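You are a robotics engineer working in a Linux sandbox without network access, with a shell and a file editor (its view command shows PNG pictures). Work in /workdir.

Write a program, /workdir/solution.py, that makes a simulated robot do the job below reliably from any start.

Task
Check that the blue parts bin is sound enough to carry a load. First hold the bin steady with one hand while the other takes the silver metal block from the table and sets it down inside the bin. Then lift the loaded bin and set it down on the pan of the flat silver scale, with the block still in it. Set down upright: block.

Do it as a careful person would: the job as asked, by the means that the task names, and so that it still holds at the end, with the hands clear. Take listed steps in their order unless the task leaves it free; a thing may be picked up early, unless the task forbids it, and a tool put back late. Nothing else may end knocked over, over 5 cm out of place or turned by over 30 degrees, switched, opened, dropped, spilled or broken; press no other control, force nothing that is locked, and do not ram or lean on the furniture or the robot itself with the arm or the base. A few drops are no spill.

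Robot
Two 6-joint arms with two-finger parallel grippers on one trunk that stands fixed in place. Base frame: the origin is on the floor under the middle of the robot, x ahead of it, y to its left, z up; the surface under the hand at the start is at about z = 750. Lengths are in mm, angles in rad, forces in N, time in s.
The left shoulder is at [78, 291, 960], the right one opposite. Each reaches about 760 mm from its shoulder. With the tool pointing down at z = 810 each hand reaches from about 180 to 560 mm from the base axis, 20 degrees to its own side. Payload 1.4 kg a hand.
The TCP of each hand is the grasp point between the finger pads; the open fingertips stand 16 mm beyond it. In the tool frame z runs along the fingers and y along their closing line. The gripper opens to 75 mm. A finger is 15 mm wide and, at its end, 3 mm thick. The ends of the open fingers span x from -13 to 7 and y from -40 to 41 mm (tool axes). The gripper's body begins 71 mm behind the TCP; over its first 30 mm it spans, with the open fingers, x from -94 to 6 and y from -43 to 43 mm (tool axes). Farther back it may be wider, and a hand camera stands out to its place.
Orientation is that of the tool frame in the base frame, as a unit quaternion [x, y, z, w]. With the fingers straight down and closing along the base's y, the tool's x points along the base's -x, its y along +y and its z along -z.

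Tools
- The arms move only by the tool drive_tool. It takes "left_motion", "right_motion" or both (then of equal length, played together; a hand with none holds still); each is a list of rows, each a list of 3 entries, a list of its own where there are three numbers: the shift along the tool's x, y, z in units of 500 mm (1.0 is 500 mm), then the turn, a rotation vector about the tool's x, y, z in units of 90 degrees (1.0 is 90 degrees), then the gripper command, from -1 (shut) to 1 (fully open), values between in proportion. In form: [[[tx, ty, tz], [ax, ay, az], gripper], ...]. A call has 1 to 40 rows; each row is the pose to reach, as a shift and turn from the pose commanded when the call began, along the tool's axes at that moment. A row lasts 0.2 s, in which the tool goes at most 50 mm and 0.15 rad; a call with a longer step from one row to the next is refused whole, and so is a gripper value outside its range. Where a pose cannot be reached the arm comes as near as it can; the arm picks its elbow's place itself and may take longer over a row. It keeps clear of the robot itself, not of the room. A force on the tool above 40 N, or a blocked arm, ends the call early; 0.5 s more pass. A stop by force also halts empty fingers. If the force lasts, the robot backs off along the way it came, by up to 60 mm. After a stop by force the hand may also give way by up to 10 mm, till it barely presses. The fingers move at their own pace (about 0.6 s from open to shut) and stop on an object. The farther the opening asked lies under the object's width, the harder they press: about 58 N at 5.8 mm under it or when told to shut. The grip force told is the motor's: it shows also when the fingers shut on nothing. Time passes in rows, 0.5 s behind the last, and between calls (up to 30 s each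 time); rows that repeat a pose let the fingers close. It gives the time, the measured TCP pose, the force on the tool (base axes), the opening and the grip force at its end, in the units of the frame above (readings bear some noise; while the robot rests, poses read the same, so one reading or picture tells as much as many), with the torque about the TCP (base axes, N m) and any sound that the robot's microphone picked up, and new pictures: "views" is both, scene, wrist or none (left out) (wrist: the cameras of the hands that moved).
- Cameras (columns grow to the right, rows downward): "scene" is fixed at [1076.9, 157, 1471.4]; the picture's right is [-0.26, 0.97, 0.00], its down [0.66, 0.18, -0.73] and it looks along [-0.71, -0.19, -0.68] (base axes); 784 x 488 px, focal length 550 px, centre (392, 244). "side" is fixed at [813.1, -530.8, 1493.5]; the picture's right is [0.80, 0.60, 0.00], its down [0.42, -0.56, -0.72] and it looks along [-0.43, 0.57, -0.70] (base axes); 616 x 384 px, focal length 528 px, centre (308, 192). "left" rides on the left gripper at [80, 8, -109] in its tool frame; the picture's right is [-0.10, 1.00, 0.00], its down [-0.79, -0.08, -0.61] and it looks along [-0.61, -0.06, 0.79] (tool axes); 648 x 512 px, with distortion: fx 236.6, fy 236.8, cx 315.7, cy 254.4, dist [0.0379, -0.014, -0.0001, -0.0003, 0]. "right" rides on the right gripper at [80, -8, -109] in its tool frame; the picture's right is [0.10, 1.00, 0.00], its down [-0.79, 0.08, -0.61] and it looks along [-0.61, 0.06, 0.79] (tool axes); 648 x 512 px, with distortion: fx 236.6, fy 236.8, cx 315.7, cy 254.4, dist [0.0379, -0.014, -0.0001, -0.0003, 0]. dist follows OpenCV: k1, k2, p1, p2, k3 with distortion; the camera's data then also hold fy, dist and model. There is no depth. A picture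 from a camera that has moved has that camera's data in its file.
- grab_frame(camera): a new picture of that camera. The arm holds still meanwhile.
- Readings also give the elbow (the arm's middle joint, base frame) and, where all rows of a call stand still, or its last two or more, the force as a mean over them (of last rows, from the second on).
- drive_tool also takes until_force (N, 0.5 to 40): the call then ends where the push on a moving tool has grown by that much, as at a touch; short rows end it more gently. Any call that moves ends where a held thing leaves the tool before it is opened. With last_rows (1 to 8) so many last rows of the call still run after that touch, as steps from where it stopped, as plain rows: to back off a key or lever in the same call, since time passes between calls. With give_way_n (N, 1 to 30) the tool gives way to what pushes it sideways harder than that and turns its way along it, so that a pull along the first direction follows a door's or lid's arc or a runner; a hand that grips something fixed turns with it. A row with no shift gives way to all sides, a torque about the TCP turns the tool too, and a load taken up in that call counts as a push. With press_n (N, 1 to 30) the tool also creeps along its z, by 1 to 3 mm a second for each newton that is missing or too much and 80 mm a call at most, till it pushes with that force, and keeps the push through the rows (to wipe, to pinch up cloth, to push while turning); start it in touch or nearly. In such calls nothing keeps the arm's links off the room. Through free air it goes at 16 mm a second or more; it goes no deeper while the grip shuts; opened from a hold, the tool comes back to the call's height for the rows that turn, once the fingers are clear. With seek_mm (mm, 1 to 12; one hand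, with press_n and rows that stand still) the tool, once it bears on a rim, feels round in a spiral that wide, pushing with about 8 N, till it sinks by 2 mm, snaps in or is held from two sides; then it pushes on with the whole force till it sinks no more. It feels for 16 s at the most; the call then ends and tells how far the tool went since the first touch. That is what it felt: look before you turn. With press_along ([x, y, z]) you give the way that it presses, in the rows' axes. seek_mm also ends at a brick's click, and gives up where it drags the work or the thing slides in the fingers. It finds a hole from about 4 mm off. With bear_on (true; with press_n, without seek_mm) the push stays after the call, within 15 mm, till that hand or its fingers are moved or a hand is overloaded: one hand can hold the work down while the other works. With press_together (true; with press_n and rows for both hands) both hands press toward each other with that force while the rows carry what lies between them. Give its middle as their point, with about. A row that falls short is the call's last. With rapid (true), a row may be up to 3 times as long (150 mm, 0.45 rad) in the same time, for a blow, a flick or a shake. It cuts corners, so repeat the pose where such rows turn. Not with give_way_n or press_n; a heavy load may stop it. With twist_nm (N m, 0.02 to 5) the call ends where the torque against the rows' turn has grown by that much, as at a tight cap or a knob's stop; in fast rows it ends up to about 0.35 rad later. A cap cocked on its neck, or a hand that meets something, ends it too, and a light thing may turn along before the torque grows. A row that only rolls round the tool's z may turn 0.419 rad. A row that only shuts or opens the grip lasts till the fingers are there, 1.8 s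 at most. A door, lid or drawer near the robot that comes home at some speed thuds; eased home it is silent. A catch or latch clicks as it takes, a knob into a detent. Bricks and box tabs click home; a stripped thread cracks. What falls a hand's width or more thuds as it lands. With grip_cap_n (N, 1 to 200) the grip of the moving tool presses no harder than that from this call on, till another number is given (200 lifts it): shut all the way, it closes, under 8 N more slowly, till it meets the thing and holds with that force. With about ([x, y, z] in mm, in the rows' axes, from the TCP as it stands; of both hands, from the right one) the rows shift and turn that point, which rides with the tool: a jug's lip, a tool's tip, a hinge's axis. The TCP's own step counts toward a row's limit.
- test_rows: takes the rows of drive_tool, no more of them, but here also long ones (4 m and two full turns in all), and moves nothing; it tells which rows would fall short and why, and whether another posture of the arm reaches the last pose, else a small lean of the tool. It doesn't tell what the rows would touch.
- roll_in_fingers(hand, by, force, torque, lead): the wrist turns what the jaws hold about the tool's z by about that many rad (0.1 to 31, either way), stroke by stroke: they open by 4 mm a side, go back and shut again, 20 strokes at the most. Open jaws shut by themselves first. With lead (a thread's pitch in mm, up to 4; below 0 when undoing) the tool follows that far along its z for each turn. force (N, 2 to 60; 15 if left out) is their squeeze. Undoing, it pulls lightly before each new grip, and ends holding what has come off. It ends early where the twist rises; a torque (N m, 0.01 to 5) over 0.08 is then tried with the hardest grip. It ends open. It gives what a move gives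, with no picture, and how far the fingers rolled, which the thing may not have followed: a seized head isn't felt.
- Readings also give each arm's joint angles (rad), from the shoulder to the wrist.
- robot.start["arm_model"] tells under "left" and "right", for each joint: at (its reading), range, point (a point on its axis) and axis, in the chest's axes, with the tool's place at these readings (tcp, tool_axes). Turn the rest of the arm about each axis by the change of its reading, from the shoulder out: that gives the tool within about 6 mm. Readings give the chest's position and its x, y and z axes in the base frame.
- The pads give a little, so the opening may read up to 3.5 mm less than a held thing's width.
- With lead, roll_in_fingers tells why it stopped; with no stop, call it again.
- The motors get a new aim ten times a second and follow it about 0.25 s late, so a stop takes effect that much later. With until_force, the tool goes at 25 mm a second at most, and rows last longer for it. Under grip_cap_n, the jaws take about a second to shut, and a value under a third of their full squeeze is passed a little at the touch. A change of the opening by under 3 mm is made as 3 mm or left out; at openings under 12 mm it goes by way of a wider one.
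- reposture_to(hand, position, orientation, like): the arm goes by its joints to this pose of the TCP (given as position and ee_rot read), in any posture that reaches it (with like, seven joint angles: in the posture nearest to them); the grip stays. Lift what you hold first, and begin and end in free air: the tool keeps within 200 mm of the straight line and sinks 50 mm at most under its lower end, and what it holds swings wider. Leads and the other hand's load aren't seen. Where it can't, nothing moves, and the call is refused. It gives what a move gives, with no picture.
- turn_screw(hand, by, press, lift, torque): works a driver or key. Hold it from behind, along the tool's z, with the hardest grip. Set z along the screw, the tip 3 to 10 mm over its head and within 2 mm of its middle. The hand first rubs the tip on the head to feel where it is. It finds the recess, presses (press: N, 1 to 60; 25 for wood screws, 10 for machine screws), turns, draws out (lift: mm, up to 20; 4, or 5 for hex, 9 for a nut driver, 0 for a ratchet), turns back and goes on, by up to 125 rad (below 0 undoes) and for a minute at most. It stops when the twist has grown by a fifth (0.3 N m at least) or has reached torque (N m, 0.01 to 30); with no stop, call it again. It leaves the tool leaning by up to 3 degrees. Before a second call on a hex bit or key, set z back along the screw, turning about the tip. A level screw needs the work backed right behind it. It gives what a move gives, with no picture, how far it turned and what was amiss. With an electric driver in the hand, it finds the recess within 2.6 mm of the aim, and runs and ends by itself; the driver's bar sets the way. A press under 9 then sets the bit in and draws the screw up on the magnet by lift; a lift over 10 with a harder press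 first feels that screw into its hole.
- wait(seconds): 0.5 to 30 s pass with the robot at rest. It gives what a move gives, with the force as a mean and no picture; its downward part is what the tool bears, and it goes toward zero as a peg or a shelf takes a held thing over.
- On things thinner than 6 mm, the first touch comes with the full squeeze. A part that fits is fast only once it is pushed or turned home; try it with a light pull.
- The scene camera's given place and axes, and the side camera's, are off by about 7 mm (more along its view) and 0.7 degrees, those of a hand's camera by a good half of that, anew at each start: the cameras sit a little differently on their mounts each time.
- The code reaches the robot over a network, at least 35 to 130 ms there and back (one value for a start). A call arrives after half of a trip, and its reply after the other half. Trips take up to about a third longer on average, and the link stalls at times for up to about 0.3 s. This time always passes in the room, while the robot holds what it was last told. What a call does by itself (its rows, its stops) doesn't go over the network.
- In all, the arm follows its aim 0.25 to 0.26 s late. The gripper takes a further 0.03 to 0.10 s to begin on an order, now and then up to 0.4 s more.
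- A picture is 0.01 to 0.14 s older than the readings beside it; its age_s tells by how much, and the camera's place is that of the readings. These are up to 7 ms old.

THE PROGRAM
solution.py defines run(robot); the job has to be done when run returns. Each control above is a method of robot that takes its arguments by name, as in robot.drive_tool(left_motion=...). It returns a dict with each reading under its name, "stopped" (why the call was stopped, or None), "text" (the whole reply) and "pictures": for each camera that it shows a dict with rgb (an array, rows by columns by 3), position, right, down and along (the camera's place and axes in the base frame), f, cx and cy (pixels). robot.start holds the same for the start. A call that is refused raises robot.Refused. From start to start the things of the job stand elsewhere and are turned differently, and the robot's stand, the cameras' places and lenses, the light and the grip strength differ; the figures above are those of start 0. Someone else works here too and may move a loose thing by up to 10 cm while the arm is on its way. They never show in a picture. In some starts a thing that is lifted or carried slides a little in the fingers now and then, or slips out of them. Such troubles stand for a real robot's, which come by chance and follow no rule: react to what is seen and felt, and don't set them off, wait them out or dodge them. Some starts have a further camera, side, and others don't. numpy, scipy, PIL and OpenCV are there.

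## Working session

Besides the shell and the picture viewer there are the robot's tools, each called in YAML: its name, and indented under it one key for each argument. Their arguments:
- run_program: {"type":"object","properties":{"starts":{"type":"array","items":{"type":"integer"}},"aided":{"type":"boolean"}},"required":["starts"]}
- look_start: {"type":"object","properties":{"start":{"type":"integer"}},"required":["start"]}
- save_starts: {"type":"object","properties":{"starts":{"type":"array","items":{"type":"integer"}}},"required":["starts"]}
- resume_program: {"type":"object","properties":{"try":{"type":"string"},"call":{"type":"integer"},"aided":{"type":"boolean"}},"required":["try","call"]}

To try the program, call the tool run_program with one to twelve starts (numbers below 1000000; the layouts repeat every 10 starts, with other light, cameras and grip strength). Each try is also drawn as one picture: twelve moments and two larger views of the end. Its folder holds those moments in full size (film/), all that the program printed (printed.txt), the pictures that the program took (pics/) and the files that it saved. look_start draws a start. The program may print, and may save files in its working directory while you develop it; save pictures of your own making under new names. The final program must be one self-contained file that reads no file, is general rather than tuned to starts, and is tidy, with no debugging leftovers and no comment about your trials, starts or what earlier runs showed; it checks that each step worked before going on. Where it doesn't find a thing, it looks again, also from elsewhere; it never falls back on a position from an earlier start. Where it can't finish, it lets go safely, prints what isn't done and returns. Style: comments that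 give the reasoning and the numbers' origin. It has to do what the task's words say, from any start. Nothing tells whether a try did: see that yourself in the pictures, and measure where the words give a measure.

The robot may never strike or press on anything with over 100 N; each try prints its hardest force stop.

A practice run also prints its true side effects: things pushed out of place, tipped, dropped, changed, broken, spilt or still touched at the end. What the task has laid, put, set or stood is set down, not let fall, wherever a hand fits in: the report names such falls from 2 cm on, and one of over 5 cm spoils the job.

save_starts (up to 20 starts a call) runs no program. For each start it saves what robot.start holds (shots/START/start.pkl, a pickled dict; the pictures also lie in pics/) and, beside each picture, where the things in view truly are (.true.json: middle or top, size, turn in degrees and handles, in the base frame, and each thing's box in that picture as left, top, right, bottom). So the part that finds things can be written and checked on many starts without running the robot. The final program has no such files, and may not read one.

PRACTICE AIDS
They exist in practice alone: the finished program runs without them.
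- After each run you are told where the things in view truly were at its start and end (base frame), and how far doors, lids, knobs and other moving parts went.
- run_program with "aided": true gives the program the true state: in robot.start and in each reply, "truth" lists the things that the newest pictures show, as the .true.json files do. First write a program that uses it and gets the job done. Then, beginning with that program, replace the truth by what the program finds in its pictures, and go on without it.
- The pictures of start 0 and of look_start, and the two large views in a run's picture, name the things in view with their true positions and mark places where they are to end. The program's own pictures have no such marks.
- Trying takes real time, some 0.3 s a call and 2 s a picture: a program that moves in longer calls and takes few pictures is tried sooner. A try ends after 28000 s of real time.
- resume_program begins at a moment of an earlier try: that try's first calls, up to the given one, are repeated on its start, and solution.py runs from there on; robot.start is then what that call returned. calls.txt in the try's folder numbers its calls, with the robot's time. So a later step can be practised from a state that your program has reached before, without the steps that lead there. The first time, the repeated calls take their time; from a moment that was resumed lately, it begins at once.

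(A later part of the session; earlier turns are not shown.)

```bash
cd /workdir && cat src/a_head.py src/c_plan.py
```

```text
"""Load test of the blue parts bin.

One hand grips a side wall of the bin and holds it while the other stands the
metal block inside. The holding hand then carries the bin to the scale.

Units are mm and rad, in the robot's base frame. A pose is a pair (place, axes):
a point and a rotation matrix whose columns are the thing's own x, y and z.
The frames of bin and scale have their origin under their middle, the block's
is in its middle; the bin's low front and the scale's display lie towards -y.
"""
import itertools
from collections import namedtuple
from copy import copy
from types import SimpleNamespace

import cv2
import numpy as np
from scipy.ndimage import map_coordinates, maximum_filter
from scipy.spatial.distance import cdist
from scipy.spatial.transform import Rotation

DEG = np.pi / 180
UP = np.array([0.0, 0.0, 1.0])
OTHER = {"left": "right", "right": "left"}
TABLE_Z, FULL_OPENING = 750.0, 75.0  # from the robot's description

# Sizes of the things, measured in pictures.
BIN_TOP = np.array([74.5, 117.0])   # half width and length, outside, at the rim
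BIN_FOOT = np.array([71.0, 112.5])  # the same at the foot: the walls taper
BIN_HEIGHT, BIN_FRONT_HEIGHT = 125.0, 68.0
BIN_WALL, BIN_FLOOR = 3.0, 4.0      # thicknesses
BIN_POST = 11.0                     # strip of full height on each side of the low front
BIN_LEDGE = 10.0                    # stacking ledge inside the back wall
BLOCK = np.array([18.0, 18.0, 37.5])  # half sizes
LABEL_RISE = 7.5                      # the label on one of its faces is this far above the middle
LABEL, LABEL_TEXT = np.array([11.0, 6.0]), np.array([9.0, 2.0])  # half sizes
SCALE = np.array([85.0, 110.0])       # half sizes
SCALE_HEIGHT, SCALE_CORNER = 18.0, 20.0
PAN = np.array([0.0, 17.5, SCALE_HEIGHT])  # middle of the plate beyond the display
TARE, TARE_RADIUS = np.array([55.0, -86.0, SCALE_HEIGHT]), 9.0


class Trouble(Exception):
    """A step did not work; the job looks again and goes on from what it sees."""


# ---------------------------------------------------------------- geometry

def turn(vector):
    """Rotation matrix (or matrices) of rotation vector(s)."""
    vector = np.asarray(vector, float)
    return Rotation.from_rotvec(vector.reshape(-1, 3)).as_matrix().reshape(vector.shape + (3,))


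def turn_vector(axes):
    return Rotation.from_matrix(axes).as_rotvec()


def yawed(angle):
    return turn(np.multiply.outer(angle, UP))


def standing(x, y, yaw, z=TABLE_Z):
    return np.array([x, y, z], float), yawed(yaw)


def yaw_of(pose):
    return np.arctan2(pose[1][1, 0], pose[1][0, 0])


def lean_of(pose):
    """Angle between the thing's z and the vertical."""
    return np.arccos(np.clip(pose[1][2, 2], -1, 1))


def is_upright(pose):
    return lean_of(pose) < np.pi / 4


def is_lying(pose):
    return abs(lean_of(pose) - np.pi / 2) < np.pi / 4


def to_world(pose, points):
    return points @ pose[1].T + pose[0]


def to_local(pose, points):
    return (points - pose[0]) @ pose[1]


def compose(outer, inner):
    return to_world(outer, inner[0]), outer[1] @ inner[1]


def inverse(pose):
    return -pose[0] @ pose[1], pose[1].T


def shifted(pose, by):
    return pose[0] + by, pose[1]


def at_height(pose, z):
    return np.r_[pose[0][:2], z], pose[1]


def gap(a, b):
    """Distance and angle between two poses."""
    return np.linalg.norm(a[0] - b[0]), np.linalg.norm(turn_vector(a[1].T @ b[1]))


def differ(a, b, distance, angle):
    """Whether two poses are more than this distance or this angle apart."""
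    return np.any(np.greater(gap(a, b), (distance, angle)))


def between(a, b, shares):
    """Poses (as arrays) at these shares of the straight way from a to b."""
    shares = np.asarray(shares, float)[:, None]
    return a[0] + shares * (b[0] - a[0]), a[1] @ turn(shares * turn_vector(a[1].T @ b[1]))


def tool_axes(heading, tilt):
    """Fingers down with the camera looking along heading, then tipped forward by tilt."""
    return yawed(heading) @ turn(np.multiply.outer(tilt, [0.0, -1.0, 0.0])) @ np.diag([-1.0, 1.0, -1.0])


def box_distance(points, middle, half):
    """Signed distance from an axis-parallel box."""
    q = np.abs(points - middle) - half
    outside = np.maximum(q, 0)
    return np.sqrt(np.einsum("...i,...i", outside, outside)) + np.minimum(q.max(-1), 0)


def combinations(*choices):
    """One array per argument, together holding every combination."""
    return [grid.ravel() for grid in np.meshgrid(*choices, indexing="ij")]



# ---------------------------------------------------------------- planning

WALL_OPENING = 44.0   # fingers this far apart go over the wall: 20 mm spare a side
WALL_DEPTH = 24.0     # TCP under the rim; deeper, the leaning hand's body would meet the rim
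WALL_RISE = 65.0      # from here above the grip the fingertips are 30 mm clear of the rim
CARRY_HEIGHT = 52.0   # bin's foot over the table: 31 mm over the tare button
BLOCK_OPENING = 66.0  # 15 mm spare a side
LOOSE_OPENING = 52.0  # to let go of the block between the bin's walls
BLOCK_DEPTH = 14.0    # TCP under the block's top: the whole pads bear, the body stays over the rim
OVER_RIM = 24.0       # the carried block's foot passes this high over the rim
BLOCK_RISE = BIN_HEIGHT + OVER_RIM
LOW_RISE = 35.0       # enough for a block that stays away from the bin
REGRIP_COST = 8.0     # of a hold that will not do for carrying as well
DETOUR_COST = 30.0    # of setting the block down elsewhere first
CAMERA = np.array([80.0, 0.0, -109.0])  # on the hand, tool frame
BEST_SIGHT = 0.25     # off the tool's z: the picture begins at -0.16 rad, the fingertips come in at 0.57
# A free hand waits here, out of the other's way, with its camera on bin and scale.
PARK = {hand: (np.array([330.0, side * 310.0, 1010.0]), tool_axes(-side * 0.7, 0.7))
        for hand, side in (("left", 1), ("right", -1))}


def by_cost(cost, poses, most=None):
    """(cost, pose) of those among arrays of poses that are possible, best first."""
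    return [(cost[k], (poses[0][k], poses[1][k])) for k in np.argsort(cost)[:most] if np.isfinite(cost[k])]


def tare_clearance(scale, places, axes):
    """Gap between the tare button and the foot of the bin, for arrays of bin poses."""
    button = ((to_world(scale, TARE) - places)[:, None] @ axes)[:, 0, :2]
    return box_distance(button, 0, BIN_FOOT) - TARE_RADIUS


def plan_goal(hand, grip, bin_pose, scale):
    """Cost and pose of the best place on the pan for a bin held at grip (tool pose in the bin's frame).

    The bin is longer than the pan, and would cover the tare button in most headings;
    so it is turned, and shifted off the pan's middle as little as the button and the reach allow.
    """
    shifts = np.arange(-42.0, 43.0, 6.0)
    dx, dy, swing = combinations(shifts, shifts, np.arange(-120, 121, 7.5) * DEG)
    places = to_world(scale, PAN + np.c_[dx, dy, 0 * dx])
    axes = yawed(yaw_of(bin_pose) + swing)
    cost = (np.hypot(dx, dy) / 25) ** 2 + 3 * shortfall(tare_clearance(scale, places, axes), 32, 17) + 0.2 * swing**2
    keep = np.isfinite(cost)
    places, axes, cost = places[keep], axes[keep], cost[keep]
    tool = places + axes @ grip[0], axes @ grip[1]
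    # The loaded arm sags, so its command has to reach higher than the tool gets.
    slack = np.minimum(posture(hand, *tool)[0], posture(hand, tool[0] + 45 * UP, tool[1])[0])
    cost = cost + 3 * shortfall(slack, 35, 8)
    best = cost.argmin()
    return cost[best], (places[best], axes[best])


def plan_leg(hand, grip, here, goal, straight):
    """The bin's pose after the next 75 mm or so of its way to goal.

    With straight it does not turn yet, if the arm allows: its corners would sweep over its neighbours.
    """
    distance, angle = gap(here, goal)
    places, axes = between(here, goal, [1 / np.ceil(max(distance, 100 * angle) / 75)])
    tool = compose((places[0], here[1]), grip)
    if straight and posture(hand, tool[0][None], tool[1][None])[0] > 15:
        return places[0], here[1]
    return places[0], axes[0]


def plan_grips(hand, bin_pose, block):
    """Grips on the bin's side walls, as (cost, tool pose in the bin's frame), best first.

    The hand leans in the plane of the wall: the scale is beyond the reach of one that points down.
    """
    side, way, back, tilt = combinations([-1, 1], [-1, 1], [-30.0, 0.0, 18.0, 30.0, 42.0, 60.0],
                                         np.array([0, 20, 35, 45, 52, 58, 64]) * DEG)
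    wall = np.interp(BIN_HEIGHT - WALL_DEPTH, [0, BIN_HEIGHT], [BIN_FOOT[0], BIN_TOP[0]]) - BIN_WALL / 2
    places = np.c_[side * wall, -way * back, np.full(len(side), BIN_HEIGHT - WALL_DEPTH)]
    axes = tool_axes(way * np.pi / 2, tilt)
    room = Room(bin_pose, block, balls_at(OTHER[hand], PARK[OTHER[hand]], FULL_OPENING))
    slack, clearance = room.check_lift(hand, to_world(bin_pose, places), bin_pose[1] @ axes, WALL_OPENING, WALL_RISE)
    # The inner finger must not shut on the post or the ledge at the wall's end; its back is 7 mm from the TCP.
    end = BIN_TOP[1] - BIN_WALL - BIN_LEDGE * (way < 0) - back - WALL_DEPTH * np.tan(tilt) - 7 / np.cos(tilt)
    # Away from the middle the load twists the wall between the pads.
    cost = 2 * shortfall(slack, 35, 8) + 2 * shortfall(clearance, 12, 3) + 2 * shortfall(end, 32, 16) + (back / 45) ** 2
    return by_cost(cost + 0.5 * tilt**2, (places, axes))


def plan_carries(bin_pose, block, scale):
    """Grips of both hands, as (cost, hand, grip, cost of carrying to the pan by it)."""
    return [(cost, hand, grip, plan_goal(hand, grip, bin_pose, scale)[0])
            for hand in OTHER for cost, grip in plan_grips(hand, bin_pose, block)]


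def plan_carry(bin_pose, block, scale):
    """The hand and the grip that carry the bin to the pan best; None and None if there are none."""
    options = [(cost + carry, hand, grip) for cost, hand, grip, carry in plan_carries(bin_pose, block, scale) if np.isfinite(carry)]
    return min(options, key=lambda option: option[0], default=[None] * 3)[1:]


def plan_picks(hand, block, room):
    """Grips on the block, as (cost, tool pose in the block's frame), best first.

    One that lies or stands on its head is taken by a hand that leans so far that it can give it a quarter turn.
    """
    slants = np.array([45, 52, 58, 65, 78, 90, 102, 115, 122, 128, 135])
    tilts = np.array([-15, 0, 15, 25, 35, 45]) if is_upright(block) else np.r_[slants, -slants]
    quarter, tilt = combinations(np.arange(4), tilts * DEG)
    axes = tool_axes(quarter * np.pi / 2, tilt)
    # The TCP is off the middle towards the hand; across by 4 mm, to keep the fingertips off the ground.
    places = -np.sign(axes[:, :, 2].round(6)) * ([0, 0, BLOCK[2] - BLOCK_DEPTH] if is_upright(block) else [4, 4, 12])
    rise = BLOCK_RISE if is_upright(block) else LOW_RISE + 2 * BLOCK[0]
    tool = to_world(block, places), block[1] @ axes
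    slack, clearance = room.check_lift(hand, *tool, BLOCK_OPENING, rise)
    cost = 2 * shortfall(slack, 35, 8) + 4 * shortfall(clearance, 25, 4) + room.clutter_cost(hand, *tool, BLOCK_OPENING)
    return by_cost(cost + np.arccos(np.clip(-tool[1][:, 2, 2], -1, 1)) ** 2, (places, axes))


def spot_costs(hand, hold, places, axes, room):
    """What it costs to set the block down at arrays of poses; hold is the tool's pose in the block's frame."""
    tool = places + axes @ hold[0], axes @ hold[1]
    slack, clearance = room.check_lift(hand, *tool, LOOSE_OPENING, BLOCK_RISE)
    return 2 * shortfall(slack, 35, 8) + 4 * shortfall(clearance, 25, 7) + room.clutter_cost(hand, *tool, LOOSE_OPENING)


def plan_spots(hand, hold, bin_pose, grip, room):
    """Upright block poses in the bin, as (cost, pose), best first."""
    x, y, yaw = combinations(np.arange(-24.0, 25.0, 12.0), np.arange(-66.0, 67.0, 22.0), np.arange(0, 360, 15) * DEG)
    places, axes = to_world(bin_pose, np.c_[x, y, np.full(len(x), BIN_FLOOR + BLOCK[2])]), bin_pose[1] @ yawed(yaw)
    # In line with the carrying hand and near to it, the block twists that grip least.
    twist = ((y - grip[0][1]) / 90) ** 2 + ((x - grip[0][0]) / 200) ** 2
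    walls = shortfall(bin_distance(bin_pose, places) - np.hypot(*BLOCK[:2]), 28, 12)
    return by_cost(spot_costs(hand, hold, places, axes, room) + 2 * walls + twist, (places, axes), 12)


def block_way(block, spot, bin_pose):
    """The block's poses on its way: straight up, across, and over the spot. It rises over the rim only near the bin."""
    track = to_local(bin_pose, between(block, spot, np.linspace(0, 1, 12))[0])
    rise = BLOCK_RISE if box_distance(track[:, :2], 0, BIN_TOP).min() < 65 else LOW_RISE
    return [at_height(pose, TABLE_Z + rise + BLOCK[2]) for pose in (block, spot)]


def plan_transfer(hand, block, bin_pose, room, spots_for):
    """Cost, hold and spot of the best way for this hand to take the block to one of spots_for(hold)."""
    best = np.inf, None, None
    for pick_cost, hold in plan_picks(hand, block, room):
        if pick_cost >= best[0]:
            break
        for spot_cost, spot in spots_for(hold):
            if pick_cost + spot_cost >= best[0]:
                break
            if min(room.check_way(hand, [compose(p, hold) for p in block_way(block, spot, bin_pose)], 2 * BLOCK[0])) > 5:
                best = pick_cost + spot_cost, hold, spot
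    return best


def plan_loading(hand, block, bin_pose, grip, room):
    """Cost, hold and spot for standing the block in the bin that the other hand holds at grip."""
    if not is_upright(block):
        return np.inf, None, None
    return plan_transfer(hand, block, bin_pose, room, lambda hold: plan_spots(hand, hold, bin_pose, grip, room))


def plan_hold(bin_pose, block, scale):
    """Cost, hand and grip for holding the bin so that the other hand can load the block, or at least get at it."""
    options = sorted(((cost + min(carry, REGRIP_COST), hand, grip) for cost, hand, grip, carry
                      in plan_carries(bin_pose, block, scale)), key=lambda option: option[0])
    able = {hand: bool(plan_picks(OTHER[hand], block, Room(bin_pose))) for hand in OTHER}
    best = np.inf, None, None
    for cost, hand, grip in options:
        if cost + 1.5 >= best[0]:  # loading seldom costs less, so the rest cannot win
            break
        room = Room(bin_pose, other_arm=balls_at(hand, compose(bin_pose, grip), BIN_WALL))
        picks = able[hand] and plan_picks(OTHER[hand], block, room)
        if picks:
            cost += min(plan_loading(OTHER[hand], block, bin_pose, grip, room)[0], DETOUR_COST + picks[0][0])
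            if cost < best[0]:
                best = cost, hand, grip
    return best


def plan_clearing(hand, loader, block, bin_pose, room):
    """Cost, hold and spot for taking the block to a place that is handy for the loader and has bare table around it.

    It is stood up there if one grip can do that. Else it is laid across the loader's arm,
    its top outwards, so that the wide range of the wrist's yaw can stand it up next.
    """
    places = np.transpose(combinations(np.arange(150, 620, 30), np.arange(-480, 481, 30), [TABLE_Z]))
    around = np.transpose(combinations(*[np.arange(-60, 61, 10)] * 2, [0]))
    places = places[room.is_bare(places[:, None] + around[np.linalg.norm(around, axis=1) <= 60]).mean(1) > 0.97]
    out = (places - SWIVEL[loader])[:, :2]
    handy = np.linalg.norm(out, axis=1) - 290  # from the middle of the reach of a hand that points down
    place_cost = (np.linalg.norm(places - block[0], axis=1) / 200) ** 2 + (handy / 60) ** 2
    for roomy in box_distance(to_local(bin_pose, places)[:, :2], 0, BIN_TOP), box_distance(places, *TRUNK_BOXES[0]) - 30:
        place_cost += 3 * shortfall(roomy, 150, 70)
    index, yaw = combinations(np.argsort(place_cost)[:30], np.arange(0, 360, 20) * DEG)
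    outwards = np.sign(SWIVEL[loader][1]) * np.sin(yaw - np.arctan2(out[index, 1], out[index, 0]))
    second_grip = 25 - 10 * outwards

    def spots_for(hold):
        ways = [(0, BLOCK[2], np.eye(3))]
        if not is_upright(block):
            up = -np.sign(hold[1][:, 2].round(6)) * [1, 1, 0]  # lying, the face towards the hand is up
            ways.append((second_grip, BLOCK[0], np.array([UP, np.cross(up, UP), up])))
        spots = []
        for extra, height, axes in ways:
            poses = places[index] + height * UP, yawed(yaw) @ axes
            spots += by_cost(extra + place_cost[index] + spot_costs(hand, hold, *poses, room), poses, 12)
        return sorted(spots, key=lambda spot: spot[0])

    return plan_transfer(hand, block, bin_pose, room, spots_for)


def plan_shift(hand, grip, bin_pose, block, is_bare):
    """A pose on bare table where the bin is clearly farther from the block or nearer to the loader; else None."""
    shifts = np.transpose(combinations(*[np.arange(-135.0, 136.0, 15.0)] * 2, [0]))
    foot = np.transpose(combinations(*(np.linspace(-half, half, 15) for half in BIN_FOOT + 15), [0]))
    free = is_bare(to_world(bin_pose, foot) + shifts[:, None]).mean(1) > 0.97
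    roomy = [box_distance(to_local(bin_pose, block[0] - share * shifts)[:, :2], 0, BIN_TOP) for share in np.linspace(0, 1, 6)]
    free &= np.min(roomy, axis=0) >= np.minimum(roomy[0], 70)  # it must not pass over the block
    place, axes = compose(bin_pose, grip)
    slack = posture(hand, place + shifts + (CARRY_HEIGHT + 45) * UP, np.tile(axes, (len(shifts), 1, 1)))[0]
    # Beyond these distances from their shoulders the hands get in each other's way. Room round the block goes first.
    far = sum(np.maximum(np.linalg.norm((bin_pose[0] + shifts - SWIVEL[which])[:, :2], axis=1) - limit, 0) ** 2
              for which, limit in ((hand, 550), (OTHER[hand], 490))) / np.where(roomy[0] < 80, 100, 50) ** 2
    cost = np.linalg.norm(shifts, axis=1) / 150 - np.minimum(roomy[-1], 180) / 40 + far
    gain = np.where(free, cost[len(cost) // 2] - cost - shortfall(slack, 35, 8), 0)
    return shifted(bin_pose, shifts[gain.argmax()]) if gain.max() > 0.3 else None


def plan_view(hand, target, side, room):
    """Tool poses, as (cost, pose), whose camera sees target as nearly from the direction side as can be."""
    heading, tilt, aside, distance = combinations(np.arange(-150, 151, 30) * DEG, np.arange(-0.6, 1.0, 0.3),
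                                                  [-0.6, 0.0, 0.6], [190.0, 250.0, 330.0])
    axes = tool_axes(heading, tilt)
    sight = np.einsum("nij,nj->ni", axes, np.c_[np.full(len(aside), -np.tan(BEST_SIGHT)), aside, np.ones(len(aside))])
    sight /= np.linalg.norm(sight, axis=1, keepdims=True)
    places = target - distance[:, None] * sight - axes @ CAMERA
    slack, clearance = room.check(hand, places, axes, FULL_OPENING)
    cost = 6 * (1 + sight @ side) + (distance / 400) ** 2 + shortfall(slack, 35, 10) + shortfall(clearance, 30, 20)
    cost += shortfall(places[:, 2] - TABLE_Z, 150, 120)  # over whatever else lies about
    if room.bin_pose is not None:
        cost[np.isfinite(bin_hits(room.bin_pose, target, -sight))] = np.inf
    return by_cost(cost, (places, axes), 10)


def plan_look(hand, tool, target, rise, room, opening):
    """A tool pose this much higher, with a free way down, whose camera has target clear of the fingers."""
    behind = tool[1][:, 0] * [1, 1, 0] / np.linalg.norm(tool[1][:2, 0])
    options = []
    for back, upright in itertools.product((-30, 0, 30, 60), (-0.5, -0.25, 0, 0.25, 0.5)):
        pose = tool[0] + rise * UP + back * behind, tool[1] @ turn([0, upright, 0])
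        x, _, z = to_local(pose, target) - CAMERA
        slack, clearance = room.check_way(hand, [tool, pose], opening)
        cost = ((np.arctan2(-x, z) - BEST_SIGHT) / 0.3) ** 2 + max(0, 25 - slack) / 5 + max(0, 20 - clearance) / 3
        options.append((cost + (220 * upright / rise) ** 2 + (back / rise) ** 2 / 4, pose))
    return min(options, key=lambda option: option[0])[1]


def plan_route(hand, start, goal, room, opening):
    """Tool poses by which an empty hand gets to goal: directly, else higher up, else by way of its parking pose."""
    high = [at_height(pose, max(pose[0][2], PARK[hand][0][2])) for pose in (start, goal)]
    routes = [[goal], [high[0], goal], [high[1], goal], [*high, goal], [PARK[hand], goal], [high[0], PARK[hand], high[1], goal]]
    margins = [min(*room.check_way(hand, [start] + route, opening), 20) - len(route) for route in routes]
    return routes[int(np.argmax(margins))] if max(margins) > -5 else None
```

```bash
cd /workdir && ls runs | tail -15; cut -c1-220 runs/010_start32/log.txt | head -90
```

```text
007_start20
007_start7
008_start15
008_start16
009_start15
010_start13
010_start15
010_start16
010_start21
010_start24
010_start29
010_start30
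010_start32
010_start38
010_start7
0 0s see_bin 1.35 (558 -24 812 y28 t0) [557 -27 812 y28 t0] sc le[-2,7,2,1,0,0] ri[-2,0,0,2,0,1]
0 0s see_scale 0.58 (714 104 768 y-134 t0) [713 107 768 y-135 t0] sc
1 7s look_at True left [450.   0. 750.] [0. 0. 1.]
4 7s see_scale 0.58 (714 104 768 y-134 t0) [713 107 768 y-135 t0] sc
7 25s look_at True right [450.   0. 750.] [0. 0. 1.]
10 25s see_scale 1.20 (714 116 768 y-135 t0) [713 107 768 y-135 t0] sc le
14 34s see_block 1.25 (477 -171 787 y-10 t0) [474 -175 787 y-11 t0] sc le[-1,5,5,1,1,0] ri[1,4,2,2,-1,2]
17 42s see_bin 1.30 (584 -84 813 y28 t0) [583 -90 812 y27 t0] sc le[-4,8,-8,1,1,2]
## Trouble: the bin is not where it was.
21 46s see_bin 2.01 (584 -84 813 y28 t0) [583 -90 812 y27 t0] sc le[-1,5,-4,1,0,0] ri[-2,1,-3,2,-2,2]
21 46s see_scale inf (714 116 768 y-135 t0) [713 107 768 y-135 t0] 
21 46s see_block 1.28 (477 -171 787 y-10 t0) [474 -175 787 y-11 t0] sc le[-2,5,-3,1,0,0] ri[0,1,-2,2,-2,2]
24 53s see_bin 1.10 (583 -84 813 y28 t0) [583 -90 812 y27 t0] sc le[7,8,-8,2,2,0]
27 56s see_bin 1.16 (584 -84 813 y28 t0) [583 -90 812 y27 t0] sc le[4,9,-12,1,2,1]
29 62s take bin left open 2.8 grip [ 74.3  18.9 107.5] 65
31 62s see_bin 1.21 (584 -84 813 y28 t0) [582 -90 813 y27 t1] sc ri[-1,1,-3,2,-2,2]
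34 66s see_block 1.19 (478 -170 787 y-10 t0) [474 -175 787 y-11 t0] sc ri[3,2,-4,1,-1,3]
37 68s see_block 1.14 (477 -170 787 y-10 t0) [474 -175 787 y-11 t0] sc ri[5,3,-2,1,-1,3]
39 73s take block right open 35.8 grip [-3.2 -0.9 25.2] 35
42 78s watch_block 0.74 (477 -173 935 y-9 t1) [472 -175 934 y-11 t1] grip [-3.1  2.5 27.9] 34
45 83s watch_block 0.77 (604 -123 936 y27 t0) [599 -123 935 y26 t1] grip [-3.2  3.3 28.1] 34
50 91s set_down (604 -123 792 y28 t0) held (607 -121 792 y28 t1) F [2.2, 1.2, 3.8]
55 99s see_bin 1.35 (583 -83 813 y28 t0) [582 -91 813 y27 t1] sc ri[4,0,-5,2,-2,3]
55 99s see_scale inf (714 116 768 y-135 t0) [713 107 768 y-135 t0] 
55 99s see_block 0.77 (604 -114 791 y27 t0) [602 -123 792 y27 t1] sc
62 109s watch_bin 0.83 (586 -85 856 y29 t2) [586 -91 855 y29 t2] blk [606 -122 833 y28 t2]
62 109s see_scale inf (714 116 768 y-135 t0) [713 107 768 y-135 t0] 
  STOP stopped in row 3 (left hand): the arm was blocked; the commanded pose is now the measured one
## Trouble: the left arm stopped: stopped in row 3 (left hand): the arm was blocked; the commanded pose is now the measured one.
84 139s set_down (583 -83 750 y28 t0) held (585 -85 749 y28 t0) F [-9.5, 4.7, -1.6]
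90 147s see_bin 2.13 (586 -84 813 y28 t0) [585 -90 812 y28 t0] sc le[0,5,-9,1,0,0] ri[2,-3,-5,2,-2,3]
90 147s see_scale inf (714 116 768 y-135 t0) [713 107 768 y-135 t0] 
90 147s see_block 0.76 (607 -115 791 y27 t0) [605 -123 791 y28 t0] sc
93 154s see_bin 1.20 (586 -84 813 y28 t0) [585 -90 812 y28 t0] sc le[2,10,-7,3,0,1]
96 156s see_bin 0.90 (586 -84 813 y28 t0) [585 -90 812 y28 t0] sc
## Trouble: something keeps the left hand from the bin.
103 168s see_bin 2.15 (587 -85 813 y28 t0) [585 -90 812 y28 t0] sc le[-2,5,-5,1,1,0] ri[-4,3,-1,2,-2,2]
103 168s see_scale inf (714 116 768 y-135 t0) [713 107 768 y-135 t0] 
103 168s see_block 0.76 (607 -116 791 y27 t0) [605 -123 791 y28 t0] sc
106 174s see_bin 1.20 (586 -85 813 y28 t0) [585 -90 812 y28 t0] sc le[2,10,-7,2,0,1]
109 177s see_bin 0.90 (586 -85 813 y28 t0) [585 -90 812 y28 t0] sc
## Trouble: something keeps the left hand from the bin.
116 188s see_bin 2.13 (587 -85 813 y28 t0) [585 -90 812 y28 t0] sc le[-2,5,-5,0,1,1] ri[-4,2,-2,2,-2,2]
116 188s see_scale inf (714 116 768 y-135 t0) [713 107 768 y-135 t0] 
116 188s see_block 0.76 (607 -116 791 y27 t0) [605 -123 791 y28 t0] sc
119 195s see_bin 1.19 (586 -85 813 y28 t0) [585 -90 812 y28 t0] sc le[3,10,-7,2,0,1]
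122 197s see_bin 0.90 (586 -85 813 y28 t0) [585 -90 812 y28 t0] sc
## Trouble: something keeps the left hand from the bin.
129 209s see_bin 2.16 (587 -85 813 y28 t0) [585 -90 812 y28 t0] sc le[-2,4,-6,0,1,1] ri[-5,4,-2,2,-2,1]
129 209s see_scale inf (714 116 768 y-135 t0) [713 107 768 y-135 t0] 
129 209s see_block 0.76 (608 -117 791 y27 t0) [605 -123 791 y28 t0] sc
132 215s see_bin 1.19 (586 -85 813 y28 t0) [585 -90 812 y28 t0] sc le[3,9,-7,3,0,1]
135 218s see_bin 0.90 (587 -85 813 y28 t0) [585 -90 812 y28 t0] sc
## Trouble: something keeps the left hand from the bin.
142 229s see_bin 2.17 (587 -86 813 y28 t0) [585 -90 812 y28 t0] sc le[-2,2,-8,1,0,0] ri[-5,3,-1,2,-2,1]
142 229s see_scale inf (714 116 768 y-135 t0) [713 107 768 y-135 t0] 
142 229s see_block 0.76 (608 -117 791 y27 t0) [605 -123 791 y28 t0] sc
145 235s see_bin 1.19 (587 -86 813 y28 t0) [585 -90 812 y28 t0] sc le[3,8,-7,3,0,1]
148 238s see_bin 0.90 (587 -85 813 y28 t0) [585 -90 812 y28 t0] sc
## Trouble: something keeps the left hand from the bin.
155 249s see_bin 2.17 (587 -86 813 y28 t0) [585 -90 812 y28 t0] sc le[-1,3,-7,1,0,0] ri[-4,2,-1,2,-2,1]
155 249s see_scale inf (714 116 768 y-135 t0) [713 107 768 y-135 t0] 
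155 249s see_block 0.76 (608 -117 791 y27 t0) [605 -123 791 y28 t0] sc
158 256s see_bin 1.18 (587 -86 813 y28 t0) [585 -90 812 y28 t0] sc le[3,9,-7,3,0,1]
161 258s see_bin 0.90 (587 -86 813 y28 t0) [585 -90 812 y28 t0] sc
## Trouble: something keeps the left hand from the bin.
168 270s see_bin 2.15 (587 -86 813 y28 t0) [585 -90 812 y28 t0] sc le[-2,4,-4,1,1,1] ri[-5,3,-1,1,-2,1]
168 270s see_scale inf (714 116 768 y-135 t0) [713 107 768 y-135 t0] 
168 270s see_block 0.76 (608 -118 791 y27 t0) [605 -123 791 y28 t0] sc
171 276s see_bin 1.19 (587 -86 813 y28 t0) [585 -90 812 y28 t0] sc le[4,8,-6,2,0,1]
174 278s see_bin 0.90 (587 -86 813 y28 t0) [585 -90 812 y28 t0] sc
## Trouble: something keeps the left hand from the bin.
181 290s see_bin 2.15 (587 -87 813 y28 t0) [585 -90 812 y28 t0] sc le[-2,5,-4,0,1,1] ri[-5,2,-1,2,-2,1]
181 290s see_scale inf (714 116 768 y-135 t0) [713 107 768 y-135 t0] 
181 290s see_block 0.74 (608 -118 791 y27 t0) [605 -123 791 y28 t0] sc
184 296s see_bin 1.18 (587 -86 813 y28 t0) [585 -90 812 y28 t0] sc le[3,8,-7,2,0,1]
187 299s see_bin 0.90 (587 -86 813 y28 t0) [585 -90 812 y28 t0] sc
## Trouble: something keeps the left hand from the bin.
194 310s see_bin 2.16 (587 -87 813 y28 t0) [585 -90 812 y28 t0] sc le[-2,4,-5,0,1,1] ri[-5,2,-1,2,-2,1]
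194 310s see_scale inf (714 116 768 y-135 t0) [713 107 768 y-135 t0] 
194 310s see_block 0.75 (608 -118 791 y27 t0) [605 -123 791 y28 t0] sc
197 317s see_bin 1.20 (587 -87 813 y28 t0) [585 -90 812 y28 t0] sc le[3,8,-7,2,0,1]
200 320s see_bin 0.90 (587 -87 813 y28 t0) [585 -90 812 y28 t0] sc
## Trouble: something keeps the left hand from the bin.
## Not done: the block stands in the bin, but the bin is not on the scale's pan.
```

```bash
cd /workdir && cat tr.py && export OMP_NUM_THREADS=1 OPENBLAS_NUM_THREADS=1 && python3 tr.py runs/010_start32 54 102 | cut -c1-230
```

```text
from rp import *
d=sys.argv[1]; lo,hi=int(sys.argv[2]),int(sys.argv[3])
TR,AIM=pickle.load(open(d+'/trace.pkl','rb')); R=load(d)
for n,h,rows,r,e in TR:
    if not lo<=n<=hi: continue
    read=np.array(r[h+'_position']),Rotation.from_quat(r[h+'_ee_rot']).as_matrix()
    aim=AIM.get(n)
    s=f"{n} {h[0]} r{rows} read {read[0].round().astype(int).tolist()}"
    if aim: s+=f" aim-read {(aim[0]-read[0]).round().astype(int).tolist()} {np.degrees(turn_vector(aim[1]@read[1].T)).round().astype(int).tolist()}"
    rec=[x for x in R if x['n']>=n and x['grips'][h] is not None and x['holder']==h]
    if rec and r[h+'_opening']<6:
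        b=compose(corrected(read,e,read[0]),inverse(rec[0]['grips'][h]))
        z=to_world(b,BIN_WALLS[0])[:,2]-750
        s+=f" bin {P(b)} feet {z.round().astype(int).tolist()}"
    s+=f" F{np.round(r[h+'_contact_force']).astype(int).tolist()} q{np.round(r[h+'_joint angles'],2).tolist()[2:]}"
    print(s.replace(', ',','))
56 l r3 read [635,-43,872] aim-read [0,0,4] [2,-1,0] bin (583 -84 751 y28 t0) feet [2,1,1,2] F[-2,1,-2] q[0.0,1.0,0.01,0.94,-0.32]
57 l r5 read [632,-41,876] aim-read [3,-1,24] [0,-3,0] bin (578 -80 756 y28 t2) feet [4,2,9,11] F[3,-1,-4] q[0.0,0.98,0.08,0.96,-0.33]
58 l r6 read [629,-37,883] aim-read [8,-6,51] [-3,-6,-1] bin (572 -73 763 y28 t4) feet [6,3,19,22] F[6,-3,-6] q[0.0,0.94,0.16,0.97,-0.35]
59 l r7 read [633,-37,901] aim-read [10,-11,73] [-6,-7,-1] bin (578 -73 780 y28 t4) feet [23,23,36,37] F[0,-1,-8] q[0.0,0.9,0.21,0.97,-0.36]
60 l r5 read [639,-41,919] aim-read [5,-12,76] [-6,-8,-2] bin (588 -82 798 y29 t1) feet [47,47,49,49] F[10,-4,-7] q[0.0,0.9,0.16,0.97,-0.32]
63 l r2 read [637,-36,922] aim-read [8,-10,74] [-6,-8,-1] F[8,-3,-5] q[0.0,0.96,0.13,0.99,-0.3]
64 l r3 read [639,-27,920] aim-read [9,-9,75] [-6,-8,-1] F[14,-7,-6] q[0.0,1.03,0.06,1.02,-0.27]
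65 l r3 read [640,-18,921] aim-read [10,-10,75] [-6,-8,-1] F[10,-4,-7] q[0.0,1.08,0.04,1.06,-0.24]
66 l r2 read [640,-14,920] aim-read [11,-9,77] [-7,-9,-1] F[10,-5,-6] q[0.0,1.13,0.0,1.08,-0.22]
67 l r3 read [642,-6,922] aim-read [12,-9,77] [-7,-9,-1] F[1,-2,-7] q[0.0,1.17,-0.03,1.12,-0.2]
68 l r3 read [629,12,885] aim-read [25,-20,115] [-11,-14,-2] F[1,-1,-2] q[0.0,1.23,0.03,1.18,-0.2]
69 l r3 read [629,12,885] aim-read [0,-1,13] [0,0,0] F[0,0,-6] q[0.0,1.23,0.03,1.18,-0.2]
70 l r5 read [623,16,892] aim-read [7,-5,33] [-1,-3,0] F[0,0,-8] q[0.0,1.19,0.13,1.18,-0.2]
71 l r7 read [629,16,921] aim-read [8,-9,38] [-2,-4,0] F[-8,2,-9] q[0.0,1.15,0.17,1.19,-0.2]
72 l r3 read [628,13,925] aim-read [9,-11,39] [-2,-4,-1] F[4,-2,-8] q[0.0,1.14,0.17,1.19,-0.2]
73 l r4 read [630,7,936] aim-read [8,-12,28] [-2,-3,-1] F[-4,2,-6] q[0.0,1.12,0.16,1.15,-0.21]
74 l r4 read [633,-2,937] aim-read [6,-11,16] [-1,-2,-2] F[-8,2,-6] q[0.0,1.09,0.15,1.12,-0.23]
75 l r4 read [635,-11,927] aim-read [3,-10,14] [-1,-1,-1] F[-9,3,-6] q[0.0,1.04,0.15,1.08,-0.25]
76 l r3 read [634,-16,926] aim-read [2,-10,13] [-1,-1,-1] F[-13,5,-6] q[0.0,1.02,0.16,1.04,-0.26]
77 l r4 read [637,-24,925] aim-read [0,-10,13] [-1,-1,-2] F[-9,3,-6] q[0.0,0.97,0.16,1.01,-0.28]
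78 l r4 read [637,-33,926] aim-read [-1,-9,12] [-1,-1,-2] F[-9,2,-6] q[0.0,0.93,0.17,0.96,-0.29]
79 l r4 read [637,-39,925] aim-read [0,-9,11] [-1,-1,-2] F[-9,4,-6] q[0.0,0.89,0.17,0.93,-0.3]
80 l r3 read [640,-41,917] aim-read [-3,-7,7] [-1,-1,-2] F[-6,4,-4] q[0.0,0.9,0.14,0.93,-0.3]
81 l r4 read [637,-41,902] aim-read [-3,-5,5] [-1,0,-2] F[5,-1,-6] q[0.0,0.93,0.1,0.92,-0.31]
82 l r4 read [637,-41,887] aim-read [-3,-4,5] [-1,0,-1] F[-4,2,-5] q[0.0,0.96,0.05,0.92,-0.31]
83 l r5 read [636,-41,874] aim-read [-2,-3,4] [-1,0,-1] F[-1,1,-3] q[0.0,0.97,0.03,0.92,-0.31]
84 l r4 read [639,-41,871] aim-read [-2,1,-8] [0,0,0] F[-10,5,-2] q[0.0,0.98,0.01,0.93,-0.3]
85 l r5 read [649,-49,895] aim-read [-12,10,-32] [4,4,0] F[0,-1,0] q[0.0,0.96,-0.09,0.91,-0.27]
86 l r6 read [657,-56,955] aim-read [-8,6,-28] [4,4,1] F[3,-2,-2] q[0.0,0.89,-0.08,0.89,-0.24]
87 l r21 read [331,303,1004] aim-read [-6,-2,18] [5,4,1] F[1,-1,-2] q[0.0,2.16,0.85,0.86,-0.87]
91 l r17 read [487,-52,1022] aim-read [-2,-2,-33] [5,5,1] F[-6,4,-3] q[0.0,1.2,0.58,1.22,-0.34]
94 l r8 read [491,-67,952] aim-read [-8,7,-29] [4,5,1] F[1,-2,1] q[0.0,1.72,-0.18,1.11,-0.25]
97 l r2 read [491,-66,952] aim-read [-8,6,-29] [4,5,1] F[2,-1,0] q[0.0,1.72,-0.18,1.11,-0.25]
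98 l r14 read [523,-120,898] aim-read [-11,7,-39] [4,5,1] F[-4,3,1] q[0.0,1.47,-0.23,1.16,-0.22]
99 l r6 read [529,-124,948] aim-read [-6,4,-25] [3,4,0] F[2,-1,-2] q[0.0,1.45,-0.24,1.14,-0.22]
100 l r20 read [334,302,1000] aim-read [-6,-2,17] [5,5,1] F[0,-1,-2] q[0.0,2.14,0.86,0.85,-0.86]
```

```bash
cd /workdir && cat src/b_arm_model.py; cat devwrap.py
```

```text
# ---------------------------------------------------------------- reach and clearance

# Link sizes and joint ranges as robot.start["arm_model"] tells them. The arm is a
# swivel, three parallel hinges (shoulder, elbow, wrist), a wrist yaw and a roll.
SWIVEL = {"left": np.array([60.0, 300.0, 960.0]), "right": np.array([60.0, -300.0, 960.0])}
SHOULDER_OUT, UPPER_ARM, FOREARM, WRIST_LINK = 20.0, 264.0, 252.3, 74.1
YAW_POINT = np.array([-44.0, 0.0, -166.0])  # where yaw and roll axes cross, tool frame
ELBOW_ZERO, ELBOW_MAX, WRIST_MAX, ROLL_MAX = 0.24, 3.05, 1.53, 2.05
# The plate that carries both arms, and the mast on it (middle, half sizes), from pictures.
TRUNK_BOXES = [([30, 0, 860], [105, 420, 35]), ([0, 0, 1200], [35, 35, 350])]


def posture(hand, places, axes):
    """Inverse kinematics for arrays of tool poses.

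    Gives the slack to the nearest limit (in mm; a joint's slack counts 2 mm a
    degree; below zero is out of reach) and balls (centres, radii) along the arm.
    """
    crossing = places + axes @ YAW_POINT
    out = (crossing - SWIVEL[hand]) * [1, 1, 0]
    out /= np.linalg.norm(out, axis=1, keepdims=True)
    along = axes[:, :, 2]
    pitch = np.arctan2((along * out).sum(1), along[:, 2]) % (2 * np.pi)  # from straight up
    wrist_yaw = np.arcsin(np.clip((along * np.cross(UP, out)).sum(1), -1, 1))

    def direction(angle):
        return np.sin(angle)[:, None] * out + np.cos(angle)[:, None] * UP

    shoulder = SWIVEL[hand] + SHOULDER_OUT * out
    wrist = crossing - WRIST_LINK * direction(pitch)
    ahead, above = ((wrist - shoulder) * out).sum(1), (wrist - shoulder)[:, 2]
    span = np.hypot(ahead, above)
    bend = np.arccos(np.clip((span**2 - UPPER_ARM**2 - FOREARM**2) / (2 * UPPER_ARM * FOREARM), -1, 1))
    raised = np.arctan2(ahead, above) - np.arctan2(FOREARM * np.sin(bend), UPPER_ARM + FOREARM * np.cos(bend))
    elbow = shoulder + UPPER_ARM * direction(raised)
    front, facing = direction(pitch - np.pi / 2), -axes[:, :, 0]
    roll = np.arctan2((np.cross(front, facing) * along).sum(1), (front * facing).sum(1))
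    joints = np.min([ELBOW_MAX - ELBOW_ZERO - bend, WRIST_MAX - np.abs(pitch - raised - bend - ELBOW_ZERO),
                     WRIST_MAX - np.abs(wrist_yaw), ROLL_MAX - np.abs(roll)], axis=0)
    slack = np.minimum(UPPER_ARM + FOREARM - span, 2 * joints / DEG)

    links = [shoulder + share * (elbow - shoulder) for share in np.linspace(0, 1, 6)]
    links += [elbow + share * (wrist - elbow) for share in np.linspace(0, 1, 7)[1:]]
    links += [crossing, crossing + 35 * front, crossing + 65 * front]  # the yaw motor stands out in front
    return slack, (np.stack(links, axis=1), np.full(len(links), 40.0))


def hand_balls(opening):
    """Balls (centres in the tool frame, radii) that fill fingers, body and camera."""
    balls = []
    # A finger is a wedge: 3 mm thick and 15 wide at the tip, 22 thick and 100 wide at its root.
    for z, front, count in ((14, -7, 2), (-2, -21, 2), (-22, -38, 3), (-42, -58, 3), (-61, -86, 5)):
        radius = np.interp(z, [-70, 16], [11, 1.5])
        for x in np.linspace(front, 7 - radius, count):
            balls += [(x, side * (opening / 2 + radius), z, radius) for side in (-1, 1)]
    balls += [(x, y, -85, 16) for x in np.linspace(-80, -8, 4) for y in (-29, 0, 29)]
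    balls += [(-44, 0, z, 32) for z in (-115, -140)] + [(-82, 0, -108, 16)]
    balls += [(x, 0, -121, 12) for x in (0, 20, 40, 60)] + [(89, 0, -120, 22)]
    balls = np.array(balls, float)
    return balls[:, :3], balls[:, 3]


def arm_balls(hand, places, axes, opening):
    """The balls of hand and arm in the base frame, for arrays of tool poses."""
    links, link_radii = posture(hand, places, axes)[1]
    centres, radii = hand_balls(opening)
    centres = places[:, None] + centres @ axes.transpose(0, 2, 1)
    return np.concatenate([centres, links], axis=1), np.r_[radii, link_radii]


def balls_at(hand, tool, opening):
    centres, radii = arm_balls(hand, tool[0][None], tool[1][None], opening)
    return centres[0], radii


def bin_distance(pose, points):
    """Distance of points from the bin's walls."""
    q = to_local(pose, points)
    q[..., 0] = np.abs(q[..., 0])  # the two sides are alike
    (w, l), h = BIN_TOP - BIN_WALL, BIN_HEIGHT / 2
    boxes = [([w, 0, h], [BIN_WALL, l + BIN_WALL, h]),
             ([0, l - BIN_LEDGE / 2, h], [w, BIN_LEDGE / 2 + BIN_WALL, h]),
             ([0, -l, BIN_FRONT_HEIGHT / 2], [w, BIN_WALL, BIN_FRONT_HEIGHT / 2]),
             ([w - BIN_POST / 2, -l, h], [BIN_POST / 2, BIN_WALL, h])]
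    return np.min([box_distance(q, *box) for box in boxes], axis=0)


class Room:
    """What a hand has to keep clear of: table, trunk and, where given, bin, block and the other arm."""

    AMPLE = 30.0  # more clearance than this is not worked out

    def __init__(self, bin_pose=None, block=None, other_arm=None, is_bare=None):
        self.bin_pose, self.is_bare = bin_pose, is_bare
        # Each obstacle is a box around it (middle, half sizes) and its distance function.
        self.obstacles = [(*box, lambda q, box=box: box_distance(q, *box)) for box in TRUNK_BOXES]
        if bin_pose is not None:
            half = np.r_[BIN_TOP, BIN_HEIGHT / 2]
            self.obstacles.append((to_world(bin_pose, half * UP), np.abs(bin_pose[1]) @ half,
                                   lambda q: bin_distance(bin_pose, q)))
        if block is not None:
            self.obstacles.append((block[0], np.abs(block[1]) @ BLOCK,
                                   lambda q: box_distance(to_local(block, q), 0, BLOCK)))
        if other_arm is not None:
            centres, radii = other_arm
            radii = radii + 15  # both arms are off by some mm, and the robot keeps a margin of its own
            low, high = (centres - radii[:, None]).min(0), (centres + radii[:, None]).max(0)
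            self.obstacles.append(((low + high) / 2, (high - low) / 2, lambda q: (cdist(q, centres) - radii).min(1)))

    def check(self, hand, places, axes, opening):
        """Slack to the arm's limits and clearance, for arrays of tool poses."""
        centres, radii = arm_balls(hand, places, axes, opening)
        gaps = centres[..., 2] - TABLE_Z + 8  # fingertips may work close to the table
        for middle, half, distance in self.obstacles:
            near = (np.abs(centres - middle) - half).max(-1) < radii + self.AMPLE
            gaps[near] = np.minimum(gaps[near], distance(centres[near]))
        return posture(hand, places, axes)[0], np.minimum((gaps - radii).min(1), self.AMPLE)

    def check_lift(self, hand, places, axes, opening, rise):
        """The worst slack and clearance on a vertical way of this length above each pose."""
        slack = np.minimum(posture(hand, places, axes)[0], posture(hand, places + rise * UP, axes)[0])
        clearance = np.full(len(slack), self.AMPLE)
        for share in (0, 0.25, 0.5, 1):
            alive = (slack > 0) & (clearance > 0)
            if alive.any():
                found = self.check(hand, places[alive] + share * rise * UP, axes[alive], opening)[1]
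                clearance[alive] = np.minimum(clearance[alive], found)
        return slack, clearance

    def clutter_cost(self, hand, places, axes, opening):
        """Grows with the parts of a leaning hand that come within 70 mm of the table where it is not seen to be bare."""
        if self.is_bare is None:
            return 0
        centres, radii = arm_balls(hand, places, axes, opening)
        risky = centres[..., 2] - radii < TABLE_Z + 70
        risky[risky] = ~self.is_bare(centres[risky] * [1, 1, 0] + TABLE_Z * UP)
        return 1.5 * np.sqrt(risky @ radii / 20)

    def check_way(self, hand, poses, opening):
        """The worst slack and clearance on straight lines through these poses."""
        legs = [between(a, b, np.linspace(0, 1, 9)[1:]) for a, b in zip(poses, poses[1:])]
        slack, clearance = self.check(hand, *map(np.concatenate, zip(*legs)), opening)
        return slack.min(), clearance.min()


def shortfall(value, enough, least):
    """Cost of a margin: none from enough on, 1 at the least allowed, infinite below it."""
    cost = np.clip((enough - value) / (enough - least), 0, 1) ** 2
    return np.where(value >= least, cost, np.inf)



# ---- development only
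import traceback, pickle
np.set_printoptions(precision=1,suppress=True,linewidth=200)
_TXT=[]; _T={}; _J=[None]; _REC=[]; _TR=[]; _AIM={}
def _log(s): _TXT.append(s)
def _tp(name):
    t=_T.get({'bin':'blue parts bin','block':'short test block','scale':'parts scale pan'}[name])
    if not t: return ''
    return f"[{' '.join('%d'%v for v in t.get('centre',t.get('top')))} y{t['yaw']:.0f} t{t.get('tilt',0):.0f}]"
def _p(P,mid=0): return 'None' if P is None else f"({' '.join('%d'%round(v) for v in to_world(P,mid*UP))} y{np.degrees(yaw_of(P)):.0f} t{np.degrees(lean_of(P)):.0f})"
class _Robot:
    def __init__(s,r):
        if 'noside' in FAULT: r.start['pictures'].pop('side',None)
        s.r=r; s.start=r.start; s.Refused=r.Refused; s.n=0; s.note(r.start)
    def note(s,r):
        for t in r.get('truth',[]): _T[t['name']]=t
        return r
    def drive_tool(s,**k):
        s.n+=1; r=s.note(s.r.drive_tool(**k))
        h='left' if 'left_motion' in k else 'right'; _TR.append((s.n,h,len(k[h+'_motion']),{q:v for q,v in r.items() if q.startswith(h) or q=='time_s'},_J[0].arms[h].error))
        if r['stopped']: _log('  STOP '+str(r['stopped']))
        snd=[l for l in r['text'].split('\n') if 'sound' in l or 'heard' in l or 'thud' in l]
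        if snd: _log('  SND '+str(snd))
        return r
    def grab_frame(s,**k): s.n+=1; return s.note(s.r.grab_frame(**k))
def _wrap(name,fmt):
    f=getattr(Job,name)
    def g(self,*a,**k):
        if name.startswith(('see_','watch_')) and _SAVE:
            pre={n:getattr(self,n) for n in('bin','block','scale')}; mounts={c:(m.error,m.leeway) for c,m in self.cameras.mounts.items()}; grips={h:x.grip for h,x in self.arms.items()}
        r=f(self,*a,**k)
        if name.startswith(('see_','watch_')) and _SAVE:
            pics={c:{**p,'rgb':cv2.imencode('.png',p['rgb'])[1]} for c,p in self.link.pictures.items()}
            _REC.append(dict(name=name,n=self.link.robot.n,pre=pre,mounts=mounts,grips=grips,holder=self.holder and self.holder.hand,args=[[x.hand for x in v] if isinstance(v,list) else getattr(v,'hand',v) for v in a],kw=k,reply={q:v for q,v in self.link.reply.items() if q not in('pictures','truth','text','arm_model')},pics=None if _REC and _REC[-1]['n']==self.link.robot.n else pics,truth=dict(_T)))
        _log(f"{self.link.robot.n} {self.link.reply['time_s']:.0f}s {name} "+fmt(self,r,*a)); return r
    setattr(Job,name,g)
_SAVE=True; ROUNDS=12
_s=lambda n,mid:(lambda j,r,*a:f"{r.score:.2f} {_p(r.pose,mid)} {_tp(n)} "+' '.join(v.camera[:2]+(str(np.r_[v.error[:3],np.degrees(v.error[3:])].round().astype(int).tolist()).replace(' ','') if v.camera in OTHER else '') for v in r.views))
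_wrap('see_bin',_s('bin',62.5)); _wrap('see_block',_s('block',0)); _wrap('see_scale',lambda j,r,*a:f"{r.score:.2f} {_p(r.pose and compose(r.pose,(PAN,np.eye(3))))} {_tp('scale')} "+' '.join(v.camera[:2] for v in r.views))
_wrap('watch_bin',lambda j,r:f"{_F[0]:.2f} {_p(j.bin,62.5)} {_tp('bin')} blk {_tp('block')}")
_wrap('watch_block',lambda j,r,a:f"{_F[0]:.2f} {_p(a.held_pose)} {_tp('block')} grip {a.grip[0]} {np.degrees(np.arccos(-a.grip[1][2,2])):.0f}")
_wrap('take',lambda j,r,a,n,g,*x:f"{n} {a.hand} open {a.opening} grip {a.grip[0]} {np.degrees(np.arccos(-a.grip[1][2,2])):.0f}")
_wrap('set_down',lambda j,r,a,p:f"{_p(p)} held {_p(a.held_pose)} F {j.link.reply[a.hand+'_contact_force']}")
_wrap('find_top',lambda j,r,*a:f"known {j.top_known} {_p(j.block)} {_tp('block')}")
_wrap('look_at',lambda j,r,a,t,sd:f"{r} {a.hand} {t} {sd}")
_drive=Arm.drive
def _d(self,aim,*a,**k):
    _AIM[self.link.robot.n+1]=aim; return _drive(self,aim,*a,**k)
Arm.drive=_d
_init=Job.__init__
def _i(self,r): _J[0]=self; _init(self,r)
Job.__init__=_i
_F=[0]; _follow=follow
def follow(*a):
    r=_follow(*a); _F[0]=r.score; return r
_print=print
def print(*a): _log('## '+' '.join(map(str,a))); _print(*a)
_bring=Job.bring; _HIT=[0]
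def _b(self,arm,pose,*a,**k):
    _bring(self,arm,pose,*a,**k)
    if _HIT[0]: return
    hit=('binlift' in FAULT and arm is self.holder) or ('binmid' in FAULT and arm is self.holder and Job.share_over_scale(SimpleNamespace(bin=pose,scale=self.scale))>0.15) \
        or ('blockover' in FAULT and arm is not self.holder and self.inside_bin(pose[0])) or ('blockhigh' in FAULT and arm is not self.holder)
    if hit:
        _HIT[0]=1; _log('FAULT'); self.link.drive(arm.hand,[[[0,0,0],[0,0,0],0.3]]*5); self.link.drive(arm.hand,[[[0,0,.0],[0,0,0],0.3]]*2)
        arm.aim=shifted(arm.read,70*UP) if False else arm.aim
        h=arm.held_pose; g=arm.grip; arm.grip=None; arm.asked_opening=48; arm.move(shifted(arm.pose,(70 if arm is self.holder else 0)*UP),CAREFUL); arm.set_opening(0); arm.grip=compose(inverse(h),arm.pose)
        raise Trouble('it slipped (injected)')
Job.bring=_b
_wrap('make_room',lambda j,r:f"{_p(j.bin,62.5)} {_tp('bin')}")
_run=run
def run(robot):
    try: _run(_Robot(robot))
    except Exception: _log(traceback.format_exc()); _print(traceback.format_exc()[-600:])
    finally: open('log.txt','w').write('\n'.join(_TXT)+'\n'); pickle.dump(_REC,open('rec.pkl','wb')); pickle.dump((_TR,_AIM),open('trace.pkl','wb'))
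```

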